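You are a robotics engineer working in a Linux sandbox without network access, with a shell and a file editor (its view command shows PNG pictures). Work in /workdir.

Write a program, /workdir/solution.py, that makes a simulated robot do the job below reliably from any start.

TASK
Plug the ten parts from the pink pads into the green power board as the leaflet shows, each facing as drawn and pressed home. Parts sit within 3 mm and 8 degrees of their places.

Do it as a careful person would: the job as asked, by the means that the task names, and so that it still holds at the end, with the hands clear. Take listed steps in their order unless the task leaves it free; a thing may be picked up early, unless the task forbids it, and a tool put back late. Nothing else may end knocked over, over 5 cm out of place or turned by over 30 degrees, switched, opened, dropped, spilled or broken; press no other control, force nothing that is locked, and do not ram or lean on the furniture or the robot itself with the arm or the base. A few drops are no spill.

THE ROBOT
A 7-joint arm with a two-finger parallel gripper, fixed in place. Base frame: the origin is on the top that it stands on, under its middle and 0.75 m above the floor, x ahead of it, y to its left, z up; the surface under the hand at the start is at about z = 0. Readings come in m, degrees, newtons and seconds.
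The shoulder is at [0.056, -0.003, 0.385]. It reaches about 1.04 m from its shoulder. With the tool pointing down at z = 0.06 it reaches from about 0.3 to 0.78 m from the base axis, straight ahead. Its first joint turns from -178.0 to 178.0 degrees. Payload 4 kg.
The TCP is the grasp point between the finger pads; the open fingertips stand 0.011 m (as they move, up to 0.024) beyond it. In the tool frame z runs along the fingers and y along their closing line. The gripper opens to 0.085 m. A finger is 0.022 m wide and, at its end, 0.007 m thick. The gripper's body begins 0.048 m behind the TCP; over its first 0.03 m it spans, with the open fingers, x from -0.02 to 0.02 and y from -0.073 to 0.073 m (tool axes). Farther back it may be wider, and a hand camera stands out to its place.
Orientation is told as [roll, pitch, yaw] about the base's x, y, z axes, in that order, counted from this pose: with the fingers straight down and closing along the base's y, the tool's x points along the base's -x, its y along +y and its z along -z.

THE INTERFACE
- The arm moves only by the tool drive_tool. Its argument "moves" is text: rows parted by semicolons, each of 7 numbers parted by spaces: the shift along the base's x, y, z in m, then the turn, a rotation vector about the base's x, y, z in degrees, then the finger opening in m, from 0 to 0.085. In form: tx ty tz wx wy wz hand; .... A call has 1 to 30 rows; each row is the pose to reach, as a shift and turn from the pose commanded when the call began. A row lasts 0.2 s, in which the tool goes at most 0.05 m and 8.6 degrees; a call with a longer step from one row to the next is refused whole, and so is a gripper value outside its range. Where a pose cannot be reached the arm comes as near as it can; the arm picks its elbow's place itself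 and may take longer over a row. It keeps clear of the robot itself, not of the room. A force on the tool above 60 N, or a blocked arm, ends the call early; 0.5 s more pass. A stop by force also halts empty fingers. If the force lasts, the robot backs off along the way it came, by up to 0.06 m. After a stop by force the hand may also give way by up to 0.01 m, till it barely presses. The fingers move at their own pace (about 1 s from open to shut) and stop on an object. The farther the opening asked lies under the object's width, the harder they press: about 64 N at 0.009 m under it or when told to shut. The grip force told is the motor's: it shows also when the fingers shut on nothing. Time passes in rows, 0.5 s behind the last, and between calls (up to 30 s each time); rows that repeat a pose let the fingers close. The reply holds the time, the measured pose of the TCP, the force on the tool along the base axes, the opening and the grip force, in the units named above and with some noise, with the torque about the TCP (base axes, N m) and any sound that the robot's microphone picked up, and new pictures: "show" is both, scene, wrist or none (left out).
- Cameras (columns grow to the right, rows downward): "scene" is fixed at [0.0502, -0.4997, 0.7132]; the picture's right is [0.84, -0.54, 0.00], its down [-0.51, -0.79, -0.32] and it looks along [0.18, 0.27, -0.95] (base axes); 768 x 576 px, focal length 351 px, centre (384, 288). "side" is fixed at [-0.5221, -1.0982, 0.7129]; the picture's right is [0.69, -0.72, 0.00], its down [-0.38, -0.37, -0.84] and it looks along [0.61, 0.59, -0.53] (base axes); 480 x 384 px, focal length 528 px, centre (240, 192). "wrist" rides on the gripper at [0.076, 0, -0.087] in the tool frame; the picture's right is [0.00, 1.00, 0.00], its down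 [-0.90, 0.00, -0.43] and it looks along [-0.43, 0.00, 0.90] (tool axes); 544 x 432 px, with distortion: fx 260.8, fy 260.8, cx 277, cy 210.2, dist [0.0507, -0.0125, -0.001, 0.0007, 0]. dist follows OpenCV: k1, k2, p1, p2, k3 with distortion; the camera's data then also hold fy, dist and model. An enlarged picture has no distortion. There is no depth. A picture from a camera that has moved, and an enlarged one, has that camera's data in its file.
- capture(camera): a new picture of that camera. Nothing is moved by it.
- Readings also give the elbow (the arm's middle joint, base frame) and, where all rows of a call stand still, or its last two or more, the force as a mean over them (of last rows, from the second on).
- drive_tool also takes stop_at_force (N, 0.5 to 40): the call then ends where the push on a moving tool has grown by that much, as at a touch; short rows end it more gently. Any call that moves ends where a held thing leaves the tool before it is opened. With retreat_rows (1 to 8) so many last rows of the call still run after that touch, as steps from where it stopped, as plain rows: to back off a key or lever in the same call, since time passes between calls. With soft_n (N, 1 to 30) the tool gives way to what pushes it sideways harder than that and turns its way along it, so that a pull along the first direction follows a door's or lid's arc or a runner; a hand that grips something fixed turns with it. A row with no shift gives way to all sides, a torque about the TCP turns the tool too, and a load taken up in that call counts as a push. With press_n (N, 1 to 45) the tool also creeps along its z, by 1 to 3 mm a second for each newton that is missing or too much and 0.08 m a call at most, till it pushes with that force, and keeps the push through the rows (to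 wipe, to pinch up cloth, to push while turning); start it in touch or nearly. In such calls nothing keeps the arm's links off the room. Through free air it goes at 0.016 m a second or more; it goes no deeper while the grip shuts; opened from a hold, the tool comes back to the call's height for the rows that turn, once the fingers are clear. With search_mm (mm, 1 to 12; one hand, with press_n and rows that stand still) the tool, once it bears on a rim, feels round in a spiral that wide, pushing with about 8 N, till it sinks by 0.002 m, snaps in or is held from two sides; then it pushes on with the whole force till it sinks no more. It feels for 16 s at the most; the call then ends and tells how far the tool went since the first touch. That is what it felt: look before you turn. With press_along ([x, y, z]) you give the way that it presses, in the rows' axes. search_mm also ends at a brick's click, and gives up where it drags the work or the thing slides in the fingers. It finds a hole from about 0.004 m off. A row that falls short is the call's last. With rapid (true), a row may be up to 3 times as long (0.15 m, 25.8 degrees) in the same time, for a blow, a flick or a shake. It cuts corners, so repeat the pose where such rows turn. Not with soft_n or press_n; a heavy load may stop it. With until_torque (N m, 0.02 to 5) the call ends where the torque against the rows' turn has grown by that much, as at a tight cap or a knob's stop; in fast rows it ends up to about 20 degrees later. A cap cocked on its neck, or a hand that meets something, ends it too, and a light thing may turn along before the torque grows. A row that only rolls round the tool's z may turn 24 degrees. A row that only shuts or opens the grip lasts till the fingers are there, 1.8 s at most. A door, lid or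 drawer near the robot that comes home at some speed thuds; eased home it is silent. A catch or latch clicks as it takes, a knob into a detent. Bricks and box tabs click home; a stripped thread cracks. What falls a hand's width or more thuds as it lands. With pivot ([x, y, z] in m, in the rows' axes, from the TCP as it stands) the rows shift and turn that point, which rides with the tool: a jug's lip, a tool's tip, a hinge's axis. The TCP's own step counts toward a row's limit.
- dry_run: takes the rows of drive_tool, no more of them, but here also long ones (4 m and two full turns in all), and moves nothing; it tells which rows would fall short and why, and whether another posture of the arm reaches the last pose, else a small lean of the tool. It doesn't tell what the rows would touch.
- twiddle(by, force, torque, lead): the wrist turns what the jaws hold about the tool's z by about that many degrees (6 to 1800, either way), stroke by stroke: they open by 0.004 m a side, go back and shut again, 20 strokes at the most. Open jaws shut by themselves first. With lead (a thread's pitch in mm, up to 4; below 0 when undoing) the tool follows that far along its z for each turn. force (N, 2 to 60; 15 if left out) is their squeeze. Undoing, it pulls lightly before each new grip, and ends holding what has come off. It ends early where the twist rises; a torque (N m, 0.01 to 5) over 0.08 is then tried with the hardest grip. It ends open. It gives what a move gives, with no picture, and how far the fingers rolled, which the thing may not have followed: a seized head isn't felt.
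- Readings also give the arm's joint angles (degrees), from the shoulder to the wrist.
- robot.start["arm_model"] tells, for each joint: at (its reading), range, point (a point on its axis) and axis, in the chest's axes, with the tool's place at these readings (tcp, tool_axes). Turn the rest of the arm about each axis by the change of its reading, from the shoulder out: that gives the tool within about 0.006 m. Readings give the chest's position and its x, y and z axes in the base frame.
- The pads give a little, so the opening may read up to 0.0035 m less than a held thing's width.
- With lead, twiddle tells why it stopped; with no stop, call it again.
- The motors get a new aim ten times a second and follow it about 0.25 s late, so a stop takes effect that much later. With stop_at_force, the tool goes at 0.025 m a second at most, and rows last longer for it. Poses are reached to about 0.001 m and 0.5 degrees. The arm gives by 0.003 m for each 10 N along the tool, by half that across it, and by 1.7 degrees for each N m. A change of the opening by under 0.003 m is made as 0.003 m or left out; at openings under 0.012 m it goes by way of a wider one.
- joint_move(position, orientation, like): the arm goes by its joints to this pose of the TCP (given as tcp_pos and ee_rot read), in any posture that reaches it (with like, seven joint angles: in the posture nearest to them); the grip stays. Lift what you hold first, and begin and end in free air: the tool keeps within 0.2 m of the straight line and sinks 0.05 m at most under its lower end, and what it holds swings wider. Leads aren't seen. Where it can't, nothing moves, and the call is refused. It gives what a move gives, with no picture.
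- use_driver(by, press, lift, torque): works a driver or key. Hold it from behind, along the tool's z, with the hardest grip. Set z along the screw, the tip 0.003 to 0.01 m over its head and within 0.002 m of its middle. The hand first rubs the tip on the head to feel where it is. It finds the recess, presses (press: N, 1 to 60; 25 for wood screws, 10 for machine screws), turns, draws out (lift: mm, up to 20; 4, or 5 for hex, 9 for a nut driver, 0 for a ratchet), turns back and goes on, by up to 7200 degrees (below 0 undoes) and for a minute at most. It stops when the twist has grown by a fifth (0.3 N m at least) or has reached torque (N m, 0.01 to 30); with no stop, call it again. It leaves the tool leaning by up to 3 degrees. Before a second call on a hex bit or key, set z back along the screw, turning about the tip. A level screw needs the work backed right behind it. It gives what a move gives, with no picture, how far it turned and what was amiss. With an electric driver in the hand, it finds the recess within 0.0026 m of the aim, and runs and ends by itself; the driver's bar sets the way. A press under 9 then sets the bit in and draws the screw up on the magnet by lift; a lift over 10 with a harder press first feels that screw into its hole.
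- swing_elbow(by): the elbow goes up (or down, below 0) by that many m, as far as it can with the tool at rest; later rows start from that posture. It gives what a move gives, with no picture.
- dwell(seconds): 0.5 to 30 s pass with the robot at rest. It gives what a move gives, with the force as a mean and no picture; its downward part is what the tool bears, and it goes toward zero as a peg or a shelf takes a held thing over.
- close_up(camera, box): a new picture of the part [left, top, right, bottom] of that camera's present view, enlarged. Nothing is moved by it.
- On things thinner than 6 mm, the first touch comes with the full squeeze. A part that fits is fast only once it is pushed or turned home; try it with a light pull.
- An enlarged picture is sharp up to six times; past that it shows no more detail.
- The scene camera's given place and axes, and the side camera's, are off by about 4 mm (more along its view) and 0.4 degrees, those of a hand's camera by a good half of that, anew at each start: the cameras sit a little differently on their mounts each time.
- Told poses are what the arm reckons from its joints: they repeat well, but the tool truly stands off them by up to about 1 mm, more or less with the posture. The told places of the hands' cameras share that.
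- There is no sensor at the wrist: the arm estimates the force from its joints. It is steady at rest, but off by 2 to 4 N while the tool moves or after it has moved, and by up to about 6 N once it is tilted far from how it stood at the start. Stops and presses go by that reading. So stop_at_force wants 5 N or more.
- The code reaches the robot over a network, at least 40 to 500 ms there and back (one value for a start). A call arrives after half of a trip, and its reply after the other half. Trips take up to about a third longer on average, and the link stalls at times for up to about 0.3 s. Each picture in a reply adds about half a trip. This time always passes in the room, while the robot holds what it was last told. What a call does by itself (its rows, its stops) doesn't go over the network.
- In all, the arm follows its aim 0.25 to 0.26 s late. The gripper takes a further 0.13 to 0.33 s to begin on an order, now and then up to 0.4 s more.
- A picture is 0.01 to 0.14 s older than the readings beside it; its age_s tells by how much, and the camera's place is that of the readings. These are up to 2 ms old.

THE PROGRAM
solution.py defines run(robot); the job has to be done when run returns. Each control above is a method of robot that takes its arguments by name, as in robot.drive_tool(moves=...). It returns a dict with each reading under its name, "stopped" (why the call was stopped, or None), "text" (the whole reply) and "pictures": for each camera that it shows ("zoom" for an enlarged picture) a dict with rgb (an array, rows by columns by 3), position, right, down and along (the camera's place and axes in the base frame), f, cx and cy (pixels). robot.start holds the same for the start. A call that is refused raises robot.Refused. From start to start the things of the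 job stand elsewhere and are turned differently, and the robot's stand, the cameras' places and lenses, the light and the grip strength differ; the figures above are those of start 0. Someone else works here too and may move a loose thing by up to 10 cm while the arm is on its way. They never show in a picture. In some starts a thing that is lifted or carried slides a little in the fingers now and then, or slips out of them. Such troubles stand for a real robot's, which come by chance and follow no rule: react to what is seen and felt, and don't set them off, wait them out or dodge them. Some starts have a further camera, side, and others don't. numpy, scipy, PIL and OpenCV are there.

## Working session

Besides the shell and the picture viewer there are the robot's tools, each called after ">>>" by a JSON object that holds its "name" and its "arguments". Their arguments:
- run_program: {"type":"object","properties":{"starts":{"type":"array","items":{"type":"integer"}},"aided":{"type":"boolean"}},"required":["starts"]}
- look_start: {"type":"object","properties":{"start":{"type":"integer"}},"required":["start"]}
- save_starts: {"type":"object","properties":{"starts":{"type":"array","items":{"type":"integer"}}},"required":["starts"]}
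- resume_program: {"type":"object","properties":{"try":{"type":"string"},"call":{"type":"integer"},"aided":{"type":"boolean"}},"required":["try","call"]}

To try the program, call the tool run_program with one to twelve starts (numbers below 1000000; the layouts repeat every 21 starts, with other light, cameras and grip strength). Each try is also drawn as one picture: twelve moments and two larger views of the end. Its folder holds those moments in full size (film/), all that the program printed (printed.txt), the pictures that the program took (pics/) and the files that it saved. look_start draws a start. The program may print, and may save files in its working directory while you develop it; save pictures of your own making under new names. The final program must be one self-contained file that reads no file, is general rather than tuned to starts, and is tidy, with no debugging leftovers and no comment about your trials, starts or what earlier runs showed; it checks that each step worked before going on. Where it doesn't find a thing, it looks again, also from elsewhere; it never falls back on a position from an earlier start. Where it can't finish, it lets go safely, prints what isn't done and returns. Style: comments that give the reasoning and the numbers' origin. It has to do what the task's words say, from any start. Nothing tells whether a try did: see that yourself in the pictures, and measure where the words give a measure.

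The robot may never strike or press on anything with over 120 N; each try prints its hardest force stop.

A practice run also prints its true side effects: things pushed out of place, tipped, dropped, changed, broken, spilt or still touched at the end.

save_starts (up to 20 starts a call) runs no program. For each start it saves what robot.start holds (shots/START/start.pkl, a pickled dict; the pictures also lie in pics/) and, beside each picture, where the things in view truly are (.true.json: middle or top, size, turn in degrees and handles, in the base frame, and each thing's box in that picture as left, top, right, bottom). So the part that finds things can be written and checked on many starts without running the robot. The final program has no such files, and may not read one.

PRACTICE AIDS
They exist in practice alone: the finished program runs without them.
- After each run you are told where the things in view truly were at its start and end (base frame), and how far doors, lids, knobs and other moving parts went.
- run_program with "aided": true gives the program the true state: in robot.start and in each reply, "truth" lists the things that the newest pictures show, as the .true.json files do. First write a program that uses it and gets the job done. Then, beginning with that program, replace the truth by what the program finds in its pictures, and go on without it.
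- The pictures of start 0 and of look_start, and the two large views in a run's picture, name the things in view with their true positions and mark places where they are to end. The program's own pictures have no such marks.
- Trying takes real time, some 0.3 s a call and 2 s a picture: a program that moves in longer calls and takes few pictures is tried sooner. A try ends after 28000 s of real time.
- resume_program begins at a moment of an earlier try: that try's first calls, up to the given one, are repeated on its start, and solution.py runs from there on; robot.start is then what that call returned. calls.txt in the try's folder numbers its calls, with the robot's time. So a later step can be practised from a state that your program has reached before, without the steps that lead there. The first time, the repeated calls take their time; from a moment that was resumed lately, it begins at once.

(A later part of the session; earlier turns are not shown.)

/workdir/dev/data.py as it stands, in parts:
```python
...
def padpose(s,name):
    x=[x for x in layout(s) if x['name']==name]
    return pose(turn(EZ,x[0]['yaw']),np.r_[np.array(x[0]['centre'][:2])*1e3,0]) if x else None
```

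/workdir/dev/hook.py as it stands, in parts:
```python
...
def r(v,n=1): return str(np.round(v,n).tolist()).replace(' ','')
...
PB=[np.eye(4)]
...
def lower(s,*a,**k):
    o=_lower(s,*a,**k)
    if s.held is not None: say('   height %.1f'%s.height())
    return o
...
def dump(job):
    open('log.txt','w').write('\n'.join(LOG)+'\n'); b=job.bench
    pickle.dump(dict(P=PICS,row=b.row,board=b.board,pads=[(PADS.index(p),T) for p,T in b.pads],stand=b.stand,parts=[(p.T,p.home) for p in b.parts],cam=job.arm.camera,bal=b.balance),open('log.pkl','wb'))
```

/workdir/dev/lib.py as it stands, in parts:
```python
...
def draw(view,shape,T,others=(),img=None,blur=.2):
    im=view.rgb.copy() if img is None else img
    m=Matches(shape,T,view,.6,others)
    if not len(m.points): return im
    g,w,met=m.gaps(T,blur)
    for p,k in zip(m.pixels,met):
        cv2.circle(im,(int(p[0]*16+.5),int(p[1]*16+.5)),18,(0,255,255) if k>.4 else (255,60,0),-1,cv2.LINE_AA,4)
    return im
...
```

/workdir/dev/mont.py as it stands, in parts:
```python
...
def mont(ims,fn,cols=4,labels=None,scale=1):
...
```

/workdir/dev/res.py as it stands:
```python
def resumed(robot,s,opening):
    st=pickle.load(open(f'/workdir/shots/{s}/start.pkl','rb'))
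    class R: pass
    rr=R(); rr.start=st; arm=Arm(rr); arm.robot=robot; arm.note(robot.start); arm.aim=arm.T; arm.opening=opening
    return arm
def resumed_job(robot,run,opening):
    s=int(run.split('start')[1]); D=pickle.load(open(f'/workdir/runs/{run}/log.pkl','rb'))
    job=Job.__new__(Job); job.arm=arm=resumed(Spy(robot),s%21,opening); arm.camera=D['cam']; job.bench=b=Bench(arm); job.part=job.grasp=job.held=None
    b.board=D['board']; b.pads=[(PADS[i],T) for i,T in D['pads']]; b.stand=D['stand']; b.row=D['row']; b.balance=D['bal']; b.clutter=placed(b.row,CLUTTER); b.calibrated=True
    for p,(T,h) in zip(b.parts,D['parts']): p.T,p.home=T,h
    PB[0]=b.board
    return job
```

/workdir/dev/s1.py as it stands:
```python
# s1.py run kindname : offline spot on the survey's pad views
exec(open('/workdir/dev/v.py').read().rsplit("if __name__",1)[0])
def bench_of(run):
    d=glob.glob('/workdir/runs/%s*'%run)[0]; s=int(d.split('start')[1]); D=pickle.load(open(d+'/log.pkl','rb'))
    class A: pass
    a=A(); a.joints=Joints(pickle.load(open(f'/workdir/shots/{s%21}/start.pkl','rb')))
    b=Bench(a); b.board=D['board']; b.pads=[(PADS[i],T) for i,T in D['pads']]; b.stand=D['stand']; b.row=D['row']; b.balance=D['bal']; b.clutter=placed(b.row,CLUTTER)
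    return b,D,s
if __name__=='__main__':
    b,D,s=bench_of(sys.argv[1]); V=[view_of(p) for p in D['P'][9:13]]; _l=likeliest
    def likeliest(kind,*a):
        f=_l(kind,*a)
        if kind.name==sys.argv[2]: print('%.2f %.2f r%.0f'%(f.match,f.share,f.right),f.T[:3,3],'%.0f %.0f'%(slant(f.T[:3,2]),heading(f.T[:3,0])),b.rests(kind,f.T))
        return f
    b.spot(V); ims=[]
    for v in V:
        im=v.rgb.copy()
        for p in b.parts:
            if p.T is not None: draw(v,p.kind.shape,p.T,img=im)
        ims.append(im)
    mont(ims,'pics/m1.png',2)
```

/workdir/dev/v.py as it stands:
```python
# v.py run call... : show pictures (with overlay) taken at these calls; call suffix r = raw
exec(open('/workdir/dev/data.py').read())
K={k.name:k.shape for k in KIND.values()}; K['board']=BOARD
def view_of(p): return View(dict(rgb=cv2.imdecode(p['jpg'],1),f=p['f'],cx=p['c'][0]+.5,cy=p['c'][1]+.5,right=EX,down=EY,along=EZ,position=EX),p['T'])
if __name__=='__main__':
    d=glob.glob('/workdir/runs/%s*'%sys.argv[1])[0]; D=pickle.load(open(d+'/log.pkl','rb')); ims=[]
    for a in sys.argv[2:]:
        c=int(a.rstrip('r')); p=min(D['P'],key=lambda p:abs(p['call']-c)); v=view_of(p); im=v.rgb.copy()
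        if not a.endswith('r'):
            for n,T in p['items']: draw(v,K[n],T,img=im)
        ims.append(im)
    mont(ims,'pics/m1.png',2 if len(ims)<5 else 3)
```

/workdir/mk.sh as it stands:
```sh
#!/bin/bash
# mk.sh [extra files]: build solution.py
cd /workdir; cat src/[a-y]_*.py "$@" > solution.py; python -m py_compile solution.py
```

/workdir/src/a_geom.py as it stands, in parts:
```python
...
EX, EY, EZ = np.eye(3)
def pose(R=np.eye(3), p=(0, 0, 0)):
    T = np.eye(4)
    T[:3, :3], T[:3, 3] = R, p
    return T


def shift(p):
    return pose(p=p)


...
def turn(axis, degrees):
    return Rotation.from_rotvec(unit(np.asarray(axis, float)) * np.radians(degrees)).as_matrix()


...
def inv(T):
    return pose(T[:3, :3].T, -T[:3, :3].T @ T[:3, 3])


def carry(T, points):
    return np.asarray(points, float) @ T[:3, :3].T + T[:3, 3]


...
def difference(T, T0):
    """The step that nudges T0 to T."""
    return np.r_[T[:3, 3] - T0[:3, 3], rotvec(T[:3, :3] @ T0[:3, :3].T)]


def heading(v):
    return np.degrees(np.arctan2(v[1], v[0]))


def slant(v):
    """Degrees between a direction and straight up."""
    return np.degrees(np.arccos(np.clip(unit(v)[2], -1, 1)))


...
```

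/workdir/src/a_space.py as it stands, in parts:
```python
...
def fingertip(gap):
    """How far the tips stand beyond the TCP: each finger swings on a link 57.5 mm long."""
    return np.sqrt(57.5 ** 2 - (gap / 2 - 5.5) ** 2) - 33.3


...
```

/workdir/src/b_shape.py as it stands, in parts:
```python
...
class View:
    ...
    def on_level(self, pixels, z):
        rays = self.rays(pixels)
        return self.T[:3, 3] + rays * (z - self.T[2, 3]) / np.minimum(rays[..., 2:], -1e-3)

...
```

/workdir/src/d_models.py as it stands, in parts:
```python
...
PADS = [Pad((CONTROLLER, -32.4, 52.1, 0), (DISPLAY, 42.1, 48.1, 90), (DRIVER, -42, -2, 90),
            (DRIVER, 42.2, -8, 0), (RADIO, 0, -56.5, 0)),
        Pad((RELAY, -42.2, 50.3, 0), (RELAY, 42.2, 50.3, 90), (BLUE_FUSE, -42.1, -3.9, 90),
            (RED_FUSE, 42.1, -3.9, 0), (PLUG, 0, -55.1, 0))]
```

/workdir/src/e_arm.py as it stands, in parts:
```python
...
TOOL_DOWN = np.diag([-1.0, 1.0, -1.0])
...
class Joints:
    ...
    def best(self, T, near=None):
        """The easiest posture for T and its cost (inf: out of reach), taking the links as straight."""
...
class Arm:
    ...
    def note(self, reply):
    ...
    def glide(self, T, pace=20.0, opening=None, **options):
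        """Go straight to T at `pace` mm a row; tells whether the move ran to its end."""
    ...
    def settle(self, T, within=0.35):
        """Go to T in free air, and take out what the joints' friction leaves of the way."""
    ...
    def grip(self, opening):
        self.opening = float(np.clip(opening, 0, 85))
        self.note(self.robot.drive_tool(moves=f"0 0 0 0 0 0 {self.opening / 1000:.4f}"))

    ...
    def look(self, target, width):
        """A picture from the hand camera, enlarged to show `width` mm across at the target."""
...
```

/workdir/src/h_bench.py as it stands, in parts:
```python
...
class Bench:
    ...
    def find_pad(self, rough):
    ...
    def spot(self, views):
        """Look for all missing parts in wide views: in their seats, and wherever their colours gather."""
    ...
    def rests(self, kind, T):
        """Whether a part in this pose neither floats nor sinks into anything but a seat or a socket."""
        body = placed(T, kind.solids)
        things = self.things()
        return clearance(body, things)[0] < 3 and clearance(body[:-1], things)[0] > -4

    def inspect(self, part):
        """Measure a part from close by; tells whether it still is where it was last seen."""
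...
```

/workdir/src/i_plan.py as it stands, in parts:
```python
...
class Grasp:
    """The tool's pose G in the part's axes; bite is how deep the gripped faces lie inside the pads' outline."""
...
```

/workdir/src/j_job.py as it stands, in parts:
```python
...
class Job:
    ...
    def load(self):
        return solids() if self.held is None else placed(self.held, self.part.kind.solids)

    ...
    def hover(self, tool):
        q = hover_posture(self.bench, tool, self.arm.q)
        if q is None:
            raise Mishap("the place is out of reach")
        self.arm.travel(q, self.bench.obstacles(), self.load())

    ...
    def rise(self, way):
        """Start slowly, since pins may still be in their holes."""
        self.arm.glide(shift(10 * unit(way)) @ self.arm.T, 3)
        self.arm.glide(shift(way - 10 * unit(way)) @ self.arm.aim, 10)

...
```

View /workdir/pics/m1.png

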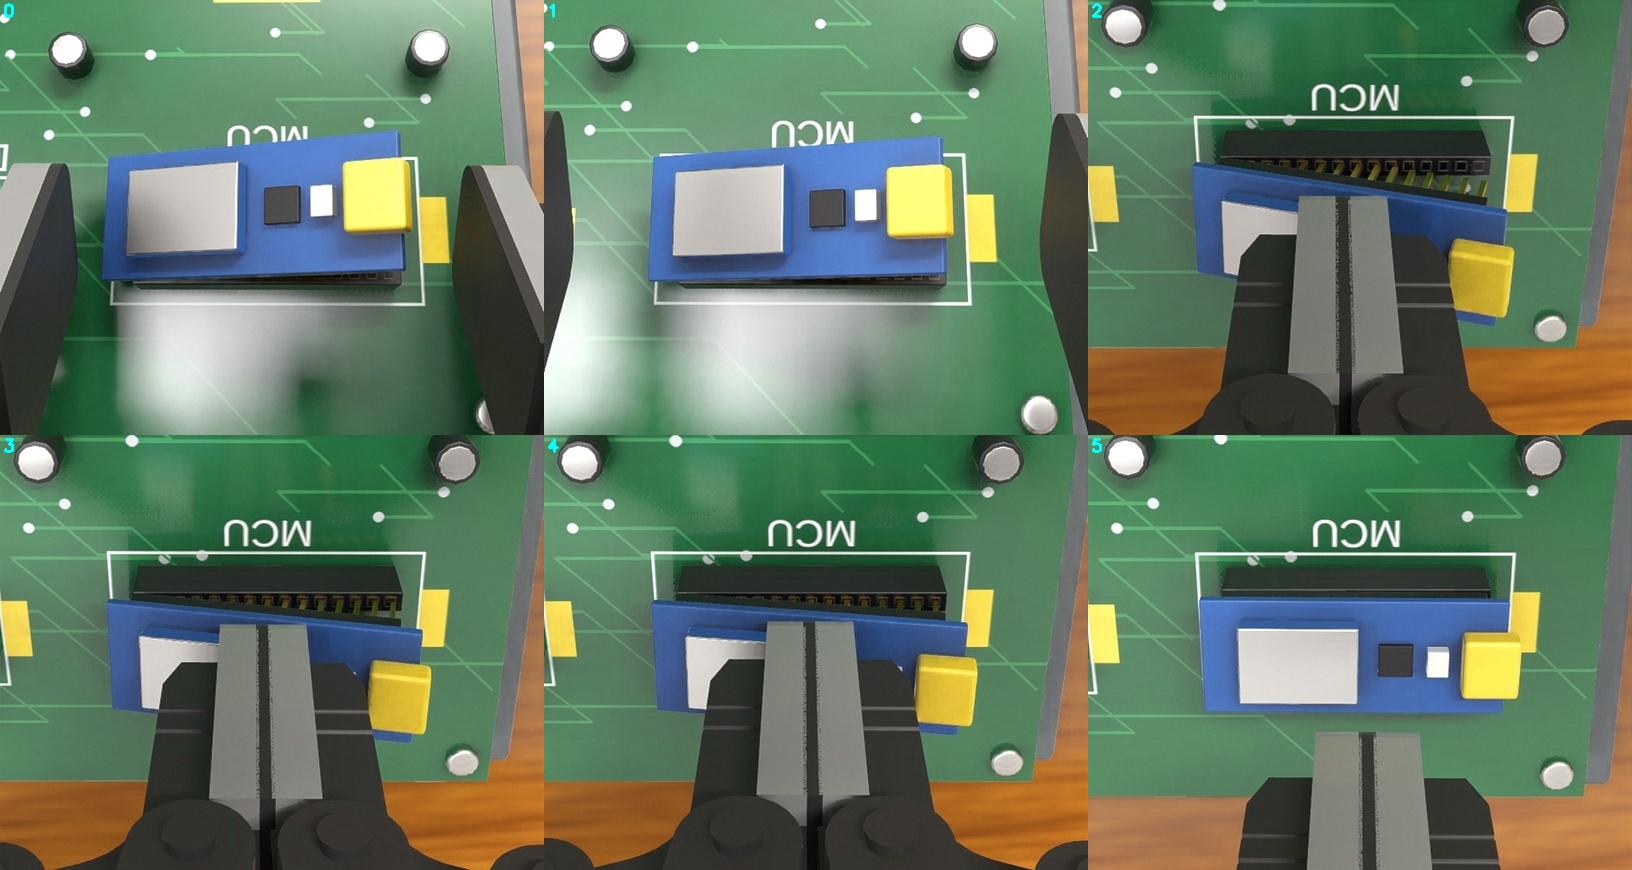

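```bash
cd /workdir
cat > dev/ex9.py <<'EOF'
def tru(rep,name):
    return [(r(np.array(x['centre'])*1e3,0),x.get('yaw'),x.get('tilt')) for x in rep.get('truth',[]) if x['name'].startswith(name)]
def run(robot):
    job=resumed_job(robot,'023_start2',53.7); b=job.bench; arm=job.arm
    D=pickle.load(open('/workdir/runs/023_start2/log.pkl','rb'))
    p=job.part=b.parts[0]
    for q in b.parts[1:]: q.home=False; q.T=None
    b.board=[v for v in D['P'] if v['call']==63][0]['items'][0][1]
    H=b.board@p.socket.home; c=carry(H,p.kind.shape.middle); PB[0]=b.board; p.T=shift(5*EZ)@H
    def show(tag):
        print(tag,r(carry(inv(H),carry(arm.T,fingertip(arm.gap)*EZ))),r(arm.force,0),arm.snapped,tru(robot.capture(camera='wrist'),'contr')); arm.look(c,80)
    def insp():
        b.inspect(p); f=LL[0]; d=difference(inv(H)@f.T,np.eye(4)); print('insp %.2f %.2f'%(f.match,f.share),r(d[:3]),r(np.degrees(d[3:])),'tips',r(carry(inv(H)@f.T,-6*EZ))); p.T=f.T
    insp()
    for gap,x,drag in ((0,12,0),(0,12,-2),(0,1,-2)):
        arm.grip(gap)
        G=min((H@pose(turn(EZ,yaw)@TOOL_DOWN,(x,0,7+fingertip(gap))) for yaw in (90,270)),key=lambda T:arm.joints.best(T,arm.q)[1])
        job.hover(G); arm.settle(shift(20*EZ)@G); job.lower(-20*EZ); show('touch')
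        for k in range(7):
            arm.glide(shift(-2.4*EZ+(k==0)*drag*H[:3,0])@arm.aim,1.2); show('press')
            if arm.snapped: break
        arm.glide(shift((arm.T[2,3]-arm.aim[2,3])*EZ)@arm.aim,3); job.rise(35*EZ)
        if arm.snapped: break
        insp()
    dump(job)
EOF
./mk.sh dev/hook.py dev/res.py dev/ex9.py; python3 dev/s1.py 023 radio
```

```text
-0.07 0.27 r-36 [   5.1  -214.92  -15.75] 6 -92 False
-0.42 0.07 r-95 [ -15.1  -196.81   10.11] 31 -24 True
```

>>> {"name": "resume_program", "arguments": {"try": "023_start2", "call": 77, "aided": true}}

```text
start 2: the program ran to its end; ended at 197 s after 75 calls; force stops 0; side effects: none; picture: runs/027_start2/film.png
truly, at the start (base frame, m): power board middle [0.042, -0.427, 0.016], turned -92.0 degrees; controller module middle [0.097, -0.186, 0.018], turned -92.0 degrees; display module middle [0.09, -0.26, 0.018], turned -2.0 degrees; driver module middle [0.043, -0.175, 0.022], turned -2.0 degrees; driver module middle [0.034, -0.259, 0.022], turned -92.0 degrees; radio module middle [-0.013, -0.215, 0.03], turned -92.0 degrees; relay middle [0.043, -0.567, 0.013], turned 135.0 degrees; relay middle [0.106, -0.689, 0.025], turned -1.0 degrees; red blade fuse middle [0.052, -0.688, 0.02], turned -91.0 degrees; blue blade fuse middle [0.108, -0.579, 0.008], turned -1.0 degrees; terminal plug middle [0.004, -0.733, 0.009], turned 124.0 degrees; relay pad middle [0.057, -0.646, 0.009], turned -91.0 degrees; pin header offcut middle [0.176, -0.361, 0.001], turned -110.0 degrees; module pad middle [0.044, -0.217, 0.011], turned -92.0 degrees; lamp circuit board middle [0.225, -0.42, 0.011], turned -99.0 degrees; pliers middle [0.208, -0.583, 0.008], turned -73.0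 degrees
truly, at the end (base frame, m): power board middle [0.042, -0.427, 0.016], turned -92.0 degrees; controller module middle [0.075, -0.366, 0.032], turned -93.0 degrees; display module middle [0.09, -0.26, 0.018], turned -2.0 degrees; driver module middle [0.043, -0.175, 0.022], turned -2.0 degrees; driver module middle [0.034, -0.259, 0.022], turned -92.0 degrees; radio module middle [-0.014, -0.215, 0.03], turned -92.0 degrees; relay middle [0.043, -0.567, 0.013], turned 135.0 degrees; relay middle [0.106, -0.689, 0.025], turned -1.0 degrees; red blade fuse middle [0.052, -0.688, 0.02], turned -91.0 degrees; blue blade fuse middle [0.108, -0.579, 0.008], turned -1.0 degrees; terminal plug middle [0.004, -0.733, 0.009], turned 124.0 degrees; solder reel middle [0.215, -0.325, 0.011], turned -90.0 degrees; lamp circuit board middle [0.225, -0.42, 0.011], turned -99.0 degrees; module pad middle [0.044, -0.217, 0.011], turned -92.0 degrees; yellow wire offcut middle [0.212, -0.212, 0.001]; pin header offcut middle [0.273, -0.481, 0.001], turned -60.0 degrees
truly, parts that move: brass wool slides from 0 (shut) to 12 (open) mm: -0 at the start, -0 to -0 on the way, -0 at the end
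insp 0.86 0.84 [-0.4,-0.2,2.6] [0.1,-10.3,0.2] tips [0.6,-0.2,-3.3]
touch [12.7,-0.1,11.8] [-0.0,-0.0,2.0] False [('[75.0,-366.0,35.0]', -92.0, 6)]
press [12.6,-0.1,11.6] [-1.0,-1.0,5.0] False [('[75.0,-366.0,35.0]', -92.0, 6)]
press [12.6,-0.1,11.4] [-1.0,0.0,12.0] False [('[75.0,-366.0,35.0]', -92.0, 6)]
press [12.6,-0.1,11.3] [-1.0,2.0,17.0] False [('[75.0,-366.0,35.0]', -92.0, 5)]
press [12.5,-0.2,11.1] [-1.0,2.0,22.0] False [('[75.0,-366.0,35.0]', -92.0, 5)]
press [12.5,-0.2,11.1] [-2.0,4.0,27.0] False [('[75.0,-366.0,35.0]', -92.0, 5)]
press [12.6,-0.2,11.0] [-1.0,5.0,34.0] False [('[75.0,-366.0,35.0]', -92.0, 5)]
press [12.6,-0.2,10.9] [-2.0,6.0,39.0] False [('[75.0,-366.0,35.0]', -92.0, 5)]
insp 0.73 0.86 [0.2,-0.0,3.2] [-0.3,-5.1,0.1] tips [0.7,-0.1,-2.8]
touch [12.0,-0.2,11.5] [1.0,1.0,2.0] False [('[75.0,-366.0,35.0]', -92.0, 5)]
press [12.0,-0.2,11.4] [0.0,-1.0,5.0] False [('[75.0,-366.0,35.0]', -92.0, 5)]
press [12.0,-0.2,11.1] [0.0,0.0,12.0] False [('[75.0,-366.0,35.0]', -92.0, 5)]
press [12.0,-0.2,11.0] [0.0,2.0,17.0] False [('[75.0,-366.0,35.0]', -92.0, 5)]
press [11.8,-0.2,11.1] [0.0,2.0,22.0] False [('[75.0,-366.0,35.0]', -92.0, 5)]
press [11.9,-0.2,11.1] [0.0,4.0,27.0] False [('[75.0,-366.0,35.0]', -92.0, 5)]
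press [11.9,-0.2,11.0] [-0.0,5.0,34.0] False [('[75.0,-366.0,35.0]', -92.0, 5)]
press [13.0,-0.2,6.4] [0.0,1.0,27.0] True [('[75.0,-366.0,32.0]', -93.0, 3)]
```

```bash
cd /workdir && cat > dev/ex9.py <<'EOF'
def tru(rep,name):
    return [(r(np.array(x['centre'])*1e3,0),x.get('yaw'),x.get('tilt')) for x in rep.get('truth',[]) if x['name'].startswith(name)]
def run(robot):
    job=resumed_job(robot,'023_start2',36.7); b=job.bench; arm=job.arm
    D=pickle.load(open('/workdir/runs/023_start2/log.pkl','rb'))
    p=job.part=b.parts[0]
    for q in b.parts[1:]: q.home=False; q.T=None
    v=[v for v in D['P'] if v['call']==64][0]; job.held=inv(v['tool'])@v['items'][0][1]; job.grasp=Grasp(v['G'],45.7,5)
    b.board=[v for v in D['P'] if v['call']==63][0]['items'][0][1]
    H=b.board@p.socket.home; c=carry(H,p.kind.shape.middle); PB[0]=b.board
    def show(tag):
        print(tag,r(carry(inv(H)@arm.T@job.held,-6*EZ)),r(arm.force@H[:3,:3],0),arm.snapped,tru(robot.capture(camera='wrist'),'contr'))
    a0=arm.aim; show('over')
    for dx,dy,n in ((-1.8,0,4),(-0.7,1.2,4),(-0.7,-1.2,4),(-0.7,0.4,7)):
        arm.glide(shift(H[:3,:3]@[dx,dy,0])@a0); print('--',dx,dy)
        arm.glide(shift(-5.6*EZ)@arm.aim,1.2); show('in')
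        for k in range(n):
            arm.glide(shift(-2.4*EZ)@arm.aim,1.2); show('in')
            if arm.snapped: return
        arm.glide(shift((a0[2,3]-arm.aim[2,3])*EZ)@arm.aim,3)
EOF
./mk.sh dev/hook.py dev/res.py dev/ex9.py
```

```text
(no output)
```

>>> {"name": "resume_program", "arguments": {"try": "023_start2", "call": 65, "aided": true}}

```text
start 2: the program ran to its end; ended at 149 s after 50 calls; force stops 0; side effects: pb board is still touched; pb controller is still touched; picture: runs/028_start2/film.png
truly, at the start (base frame, m): power board middle [0.042, -0.427, 0.016], turned -92.0 degrees; controller module middle [0.097, -0.186, 0.018], turned -92.0 degrees; display module middle [0.09, -0.26, 0.018], turned -2.0 degrees; driver module middle [0.043, -0.175, 0.022], turned -2.0 degrees; driver module middle [0.034, -0.259, 0.022], turned -92.0 degrees; radio module middle [-0.013, -0.215, 0.03], turned -92.0 degrees; relay middle [0.043, -0.567, 0.013], turned 135.0 degrees; relay middle [0.106, -0.689, 0.025], turned -1.0 degrees; red blade fuse middle [0.052, -0.688, 0.02], turned -91.0 degrees; blue blade fuse middle [0.108, -0.579, 0.008], turned -1.0 degrees; terminal plug middle [0.004, -0.733, 0.009], turned 124.0 degrees; relay pad middle [0.057, -0.646, 0.009], turned -91.0 degrees; pin header offcut middle [0.176, -0.361, 0.001], turned -110.0 degrees; module pad middle [0.044, -0.217, 0.011], turned -92.0 degrees; lamp circuit board middle [0.225, -0.42, 0.011], turned -99.0 degrees; pliers middle [0.208, -0.583, 0.008], turned -73.0 degrees
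truly, at the end (base frame, m): power board middle [0.042, -0.427, 0.016], turned -92.0 degrees; controller module middle [0.075, -0.366, 0.032], turned -92.0 degrees; display module middle [0.09, -0.26, 0.018], turned -2.0 degrees; driver module middle [0.043, -0.175, 0.022], turned -2.0 degrees; driver module middle [0.034, -0.259, 0.022], turned -92.0 degrees; radio module middle [-0.014, -0.215, 0.03], turned -92.0 degrees; relay middle [0.043, -0.567, 0.013], turned 135.0 degrees; relay middle [0.106, -0.689, 0.025], turned -1.0 degrees; red blade fuse middle [0.052, -0.688, 0.02], turned -91.0 degrees; blue blade fuse middle [0.108, -0.579, 0.008], turned -1.0 degrees; terminal plug middle [0.004, -0.733, 0.009], turned 124.0 degrees; solder reel middle [0.215, -0.325, 0.011], turned -90.0 degrees; lamp circuit board middle [0.225, -0.42, 0.011], turned -99.0 degrees; module pad middle [0.044, -0.217, 0.011], turned -92.0 degrees; pin header offcut middle [0.273, -0.481, 0.001], turned -60.0 degrees; pin header offcut middle [0.29, -0.464, 0.001], turned 10.0 degrees
over [0.0,0.3,2.5] [-1.0,-2.0,1.0] False [('[75.0,-366.0,42.0]', -92.0, 2)]
-- -1.8 0
in [-1.3,-0.3,-1.8] [-4.0,-1.0,4.0] False [('[74.0,-365.0,38.0]', -92.0, 2)]
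in [-1.2,-0.4,-2.2] [-2.0,-2.0,8.0] False [('[74.0,-365.0,37.0]', -92.0, 2)]
in [-1.0,-0.5,-2.7] [-2.0,-0.0,14.0] False [('[74.0,-365.0,37.0]', -92.0, 2)]
in [-0.4,-0.4,-4.2] [-4.0,1.0,17.0] False [('[74.0,-365.0,35.0]', -92.0, 2)]
in [-0.5,-0.3,-5.0] [-5.0,-1.0,22.0] False [('[75.0,-365.0,34.0]', -92.0, 2)]
-- -0.7 1.2
in [-0.3,1.6,-3.0] [-3.0,-1.0,1.0] False [('[76.0,-366.0,36.0]', -92.0, 2)]
in [-0.5,1.7,-5.5] [-3.0,-1.0,0.0] False [('[76.0,-366.0,34.0]', -92.0, 2)]
in [-0.3,1.7,-6.9] [-3.0,0.0,2.0] False [('[76.0,-366.0,32.0]', -92.0, 2)]
in [-0.3,1.7,-7.1] [-3.0,1.0,7.0] False [('[76.0,-366.0,32.0]', -92.0, 2)]
in [-0.3,1.6,-7.1] [-3.0,1.0,12.0] False [('[76.0,-366.0,32.0]', -92.0, 2)]
-- -0.7 -1.2
in [-0.0,-0.0,-1.7] [-2.0,1.0,5.0] False [('[75.0,-366.0,38.0]', -92.0, 2)]
in [0.2,-0.0,-2.7] [-3.0,1.0,9.0] False [('[75.0,-366.0,37.0]', -92.0, 2)]
in [0.0,0.1,-3.2] [-3.0,1.0,12.0] False [('[75.0,-366.0,36.0]', -92.0, 2)]
in [-0.0,-0.1,-4.1] [-4.0,1.0,15.0] False [('[75.0,-366.0,35.0]', -92.0, 2)]
in [-0.2,-0.1,-4.5] [-3.0,1.0,20.0] False [('[75.0,-366.0,35.0]', -92.0, 2)]
-- -0.7 0.4
in [-0.3,0.0,-1.8] [-0.0,-2.0,6.0] False [('[75.0,-366.0,38.0]', -92.0, 2)]
in [-0.1,0.1,-2.6] [-0.0,-2.0,9.0] False [('[75.0,-366.0,37.0]', -92.0, 2)]
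in [-0.1,0.1,-3.0] [-1.0,-2.0,14.0] False [('[75.0,-366.0,36.0]', -92.0, 2)]
in [-0.2,0.0,-4.1] [-2.0,-2.0,16.0] False [('[75.0,-366.0,35.0]', -92.0, 2)]
in [-0.4,0.1,-4.4] [-4.0,-1.0,21.0] False [('[75.0,-366.0,35.0]', -92.0, 2)]
in [-0.4,-0.1,-8.2] [-4.0,-0.0,17.0] True [('[75.0,-366.0,32.0]', -92.0, 1)]
```

```bash
cd /workdir
cat > dev/ex9.py <<'EOF'
def tru(rep,name):
    return [(r(np.array(x['centre'])*1e3,0),x.get('yaw'),x.get('tilt')) for x in rep.get('truth',[]) if x['name'].startswith(name)]
def run(robot):
    job=resumed_job(robot,'023_start2',36.7); b=job.bench; arm=job.arm
    D=pickle.load(open('/workdir/runs/023_start2/log.pkl','rb'))
    p=job.part=b.parts[0]
    for q in b.parts[1:]: q.home=False; q.T=None
    v=[v for v in D['P'] if v['call']==64][0]; job.held=inv(v['tool'])@v['items'][0][1]; job.grasp=Grasp(v['G'],45.7,5)
    b.board=[v for v in D['P'] if v['call']==63][0]['items'][0][1]
    H=b.board@p.socket.home; c=carry(H,p.kind.shape.middle); PB[0]=b.board
    def show(tag):
        rep=robot.capture(camera='wrist'); print(tag,r(carry(inv(H)@arm.T@job.held,-6*EZ)),r(arm.force@H[:3,:3],0),arm.snapped,tru(rep,'contr'),tru(rep,'power'))
    a0=arm.aim; show('over')
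    for dx,dy,n in ((1.2,0,12),(1.2,0.7,12),(-2.5,-1,12),(0.6,0,35)):
        arm.glide(shift(H[:3,:3]@[dx,dy,0])@a0); print('--',dx,dy)
        arm.glide(shift(-3*EZ)@arm.aim,1.2); show('in')
        rep=robot.drive_tool(moves='0 0 0 0 0 0 0.0367',press_n=n,press_along=[0,0,-1],search_mm=3); arm.note(rep); print(rep['time'],rep['stopped'],[l for l in rep['text'].splitlines() if l.split(':')[0] not in rep]); show('after')
        if arm.snapped: return
        arm.aim=arm.T
        arm.glide(shift((a0[2,3]-arm.aim[2,3])*EZ)@arm.aim,3); arm.aim=arm.T; arm.glide(a0)
EOF
./mk.sh dev/hook.py dev/res.py dev/ex9.py
```

```text
(no output)
```

>>> {"name": "resume_program", "arguments": {"try": "023_start2", "call": 65, "aided": true}}

```text
start 2: the program ran to its end; ended at 161 s after 27 calls; force stops 2, the hardest at 60 N; side effects: pb board is still touched; pb controller is still touched; picture: runs/029_start2/film.png
truly, at the start (base frame, m): power board middle [0.042, -0.427, 0.016], turned -92.0 degrees; controller module middle [0.097, -0.186, 0.018], turned -92.0 degrees; display module middle [0.09, -0.26, 0.018], turned -2.0 degrees; driver module middle [0.043, -0.175, 0.022], turned -2.0 degrees; driver module middle [0.034, -0.259, 0.022], turned -92.0 degrees; radio module middle [-0.013, -0.215, 0.03], turned -92.0 degrees; relay middle [0.043, -0.567, 0.013], turned 135.0 degrees; relay middle [0.106, -0.689, 0.025], turned -1.0 degrees; red blade fuse middle [0.052, -0.688, 0.02], turned -91.0 degrees; blue blade fuse middle [0.108, -0.579, 0.008], turned -1.0 degrees; terminal plug middle [0.004, -0.733, 0.009], turned 124.0 degrees; relay pad middle [0.057, -0.646, 0.009], turned -91.0 degrees; pin header offcut middle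 [0.176, -0.361, 0.001], turned -110.0 degrees; module pad middle [0.044, -0.217, 0.011], turned -92.0 degrees; lamp circuit board middle [0.225, -0.42, 0.011], turned -99.0 degrees; pliers middle [0.208, -0.583, 0.008], turned -73.0 degrees
truly, at the end (base frame, m): power board middle [0.042, -0.426, 0.016], turned -92.0 degrees; controller module middle [0.075, -0.365, 0.032], turned -92.0 degrees; display module middle [0.09, -0.26, 0.018], turned -2.0 degrees; driver module middle [0.043, -0.175, 0.022], turned -2.0 degrees; driver module middle [0.034, -0.259, 0.022], turned -92.0 degrees; radio module middle [-0.014, -0.215, 0.03], turned -92.0 degrees; relay middle [0.043, -0.567, 0.013], turned 135.0 degrees; relay middle [0.106, -0.689, 0.025], turned -1.0 degrees; red blade fuse middle [0.052, -0.688, 0.02], turned -91.0 degrees; blue blade fuse middle [0.108, -0.579, 0.008], turned -1.0 degrees; terminal plug middle [0.004, -0.733, 0.009], turned 124.0 degrees; solder reel middle [0.215, -0.325, 0.011], turned -90.0 degrees; lamp circuit board middle [0.225, -0.42, 0.011], turned -99.0 degrees; module pad middle [0.044, -0.217, 0.011], turned -92.0 degrees; pin header offcut middle [0.273, -0.481, 0.001], turned -60.0 degrees; pin header offcut middle [0.29, -0.464, 0.001], turned 10.0 degrees
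over [0.0,0.3,2.5] [-1.0,-2.0,1.0] False [('[75.0,-366.0,42.0]', -92.0, 2)] [('[42.0,-427.0,16.0]', -92.0, 0)]
-- 1.2 0
in [1.2,0.2,-0.8] [-2.0,-1.0,2.0] False [('[75.0,-367.0,39.0]', -92.0, 2)] [('[42.0,-427.0,16.0]', -92.0, 0)]
121.5 None []
after [-5.4,-5.4,-3.5] [-2.0,-3.0,6.0] False [('[70.0,-360.0,36.0]', -91.0, 2)] [('[42.0,-425.0,16.0]', -92.0, 0)]
-- 1.2 0.7
in [1.2,0.9,0.1] [-2.0,-1.0,2.0] False [('[76.0,-367.0,40.0]', -92.0, 3)] [('[42.0,-425.0,16.0]', -92.0, 0)]
133.0 stopped in row 1: the force on the tool passed its limit at 60 N (the readings are from after the stop); the commanded pose is now the measured one []
after [0.7,4.7,-8.1] [-2.0,-1.0,-1.0] False [('[79.0,-367.0,32.0]', -94.0, 2)] [('[42.0,-426.0,16.0]', -92.0, 0)]
-- -2.5 -1
in [-2.4,-0.7,-0.4] [-3.0,-1.0,2.0] False [('[74.0,-364.0,39.0]', -92.0, 2)] [('[42.0,-426.0,16.0]', -92.0, 0)]
150.9 stopped in row 1: it sank and bears again, or is held from two sides; the commanded pose is now the measured one []
after [-0.9,-5.7,-8.3] [-1.0,-0.0,2.0] False [('[69.0,-365.0,31.0]', -93.0, 1)] [('[41.0,-427.0,16.0]', -92.0, 0)]
-- 0.6 0
in [0.2,-0.1,-0.4] [-1.0,-1.0,1.0] False [('[75.0,-366.0,40.0]', -92.0, 1)] [('[41.0,-427.0,16.0]', -92.0, 0)]
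161.2 stopped in row 1: the force on the tool passed its limit at 60 N (the readings are from after the stop); the commanded pose is now the measured one []
after [-0.9,0.1,-7.8] [-4.0,2.0,1.0] True [('[75.0,-365.0,32.0]', -92.0, 2)] [('[42.0,-426.0,16.0]', -92.0, 0)]
```

```bash
cd /workdir
cat > dev/s2.py <<'EOF'
# s2.py run kindname : redo pads + spot offline on the survey's pad views
exec(open('/workdir/dev/s1.py').read().rsplit("if __name__",1)[0])
b,D,s=bench_of(sys.argv[1]); V=[view_of(p) for p in D['P'][9:13]]; b.pads=[]
if b.board is None: b.board=[p for p in D['P'] if p['tag']=='board'][0]['items'][0][1]
for k in (0,2):
    b.views=lambda *a,**kw: V[k:k+2]
    c=V[k].on_level(V[k].size/2,10); P=min((padpose(s,n) for n in('module pad','relay pad')),key=lambda T:np.linalg.norm(T[:2,3]-c[:2]))
    b.find_pad(P); print(PADS.index(b.pads[-1][0]),b.pads[-1][1][:3,3],heading(b.pads[-1][1][:3,0]))
_l=likeliest
def likeliest(kind,*a):
    f=_l(kind,*a)
    if kind.name==sys.argv[2]: print('%.2f %.2f r%.0f'%(f.match,f.share,f.right),f.T[:3,3],'%.0f %.0f'%(slant(f.T[:3,2]),heading(f.T[:3,0])),b.rests(kind,f.T))
    return f
b.spot(V); ims=[]
for v in V:
    im=v.rgb.copy()
    for p in b.parts:
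        if p.T is not None: draw(v,p.kind.shape,p.T,img=im)
    ims.append(im)
mont(ims,'pics/m1.png',2)
EOF
python3 dev/s2.py 023 radio
```

```text
0 [  43.68 -217.15    0.12] -92.18809788579118
1 [  56.37 -646.41   -0.81] -90.79276459741757
0.02 0.59 r11 [ -12.63 -214.94   16.45] 1 -91 True
-0.10 0.42 r-82 [ -11.59 -215.05   16.34] 0 88 True
-0.12 0.31 r-9 [  20.67 -192.07   -7.09] 76 -8 False
-0.48 0.08 r-104 [ -14.03 -200.07    8.21] 31 156 True
```

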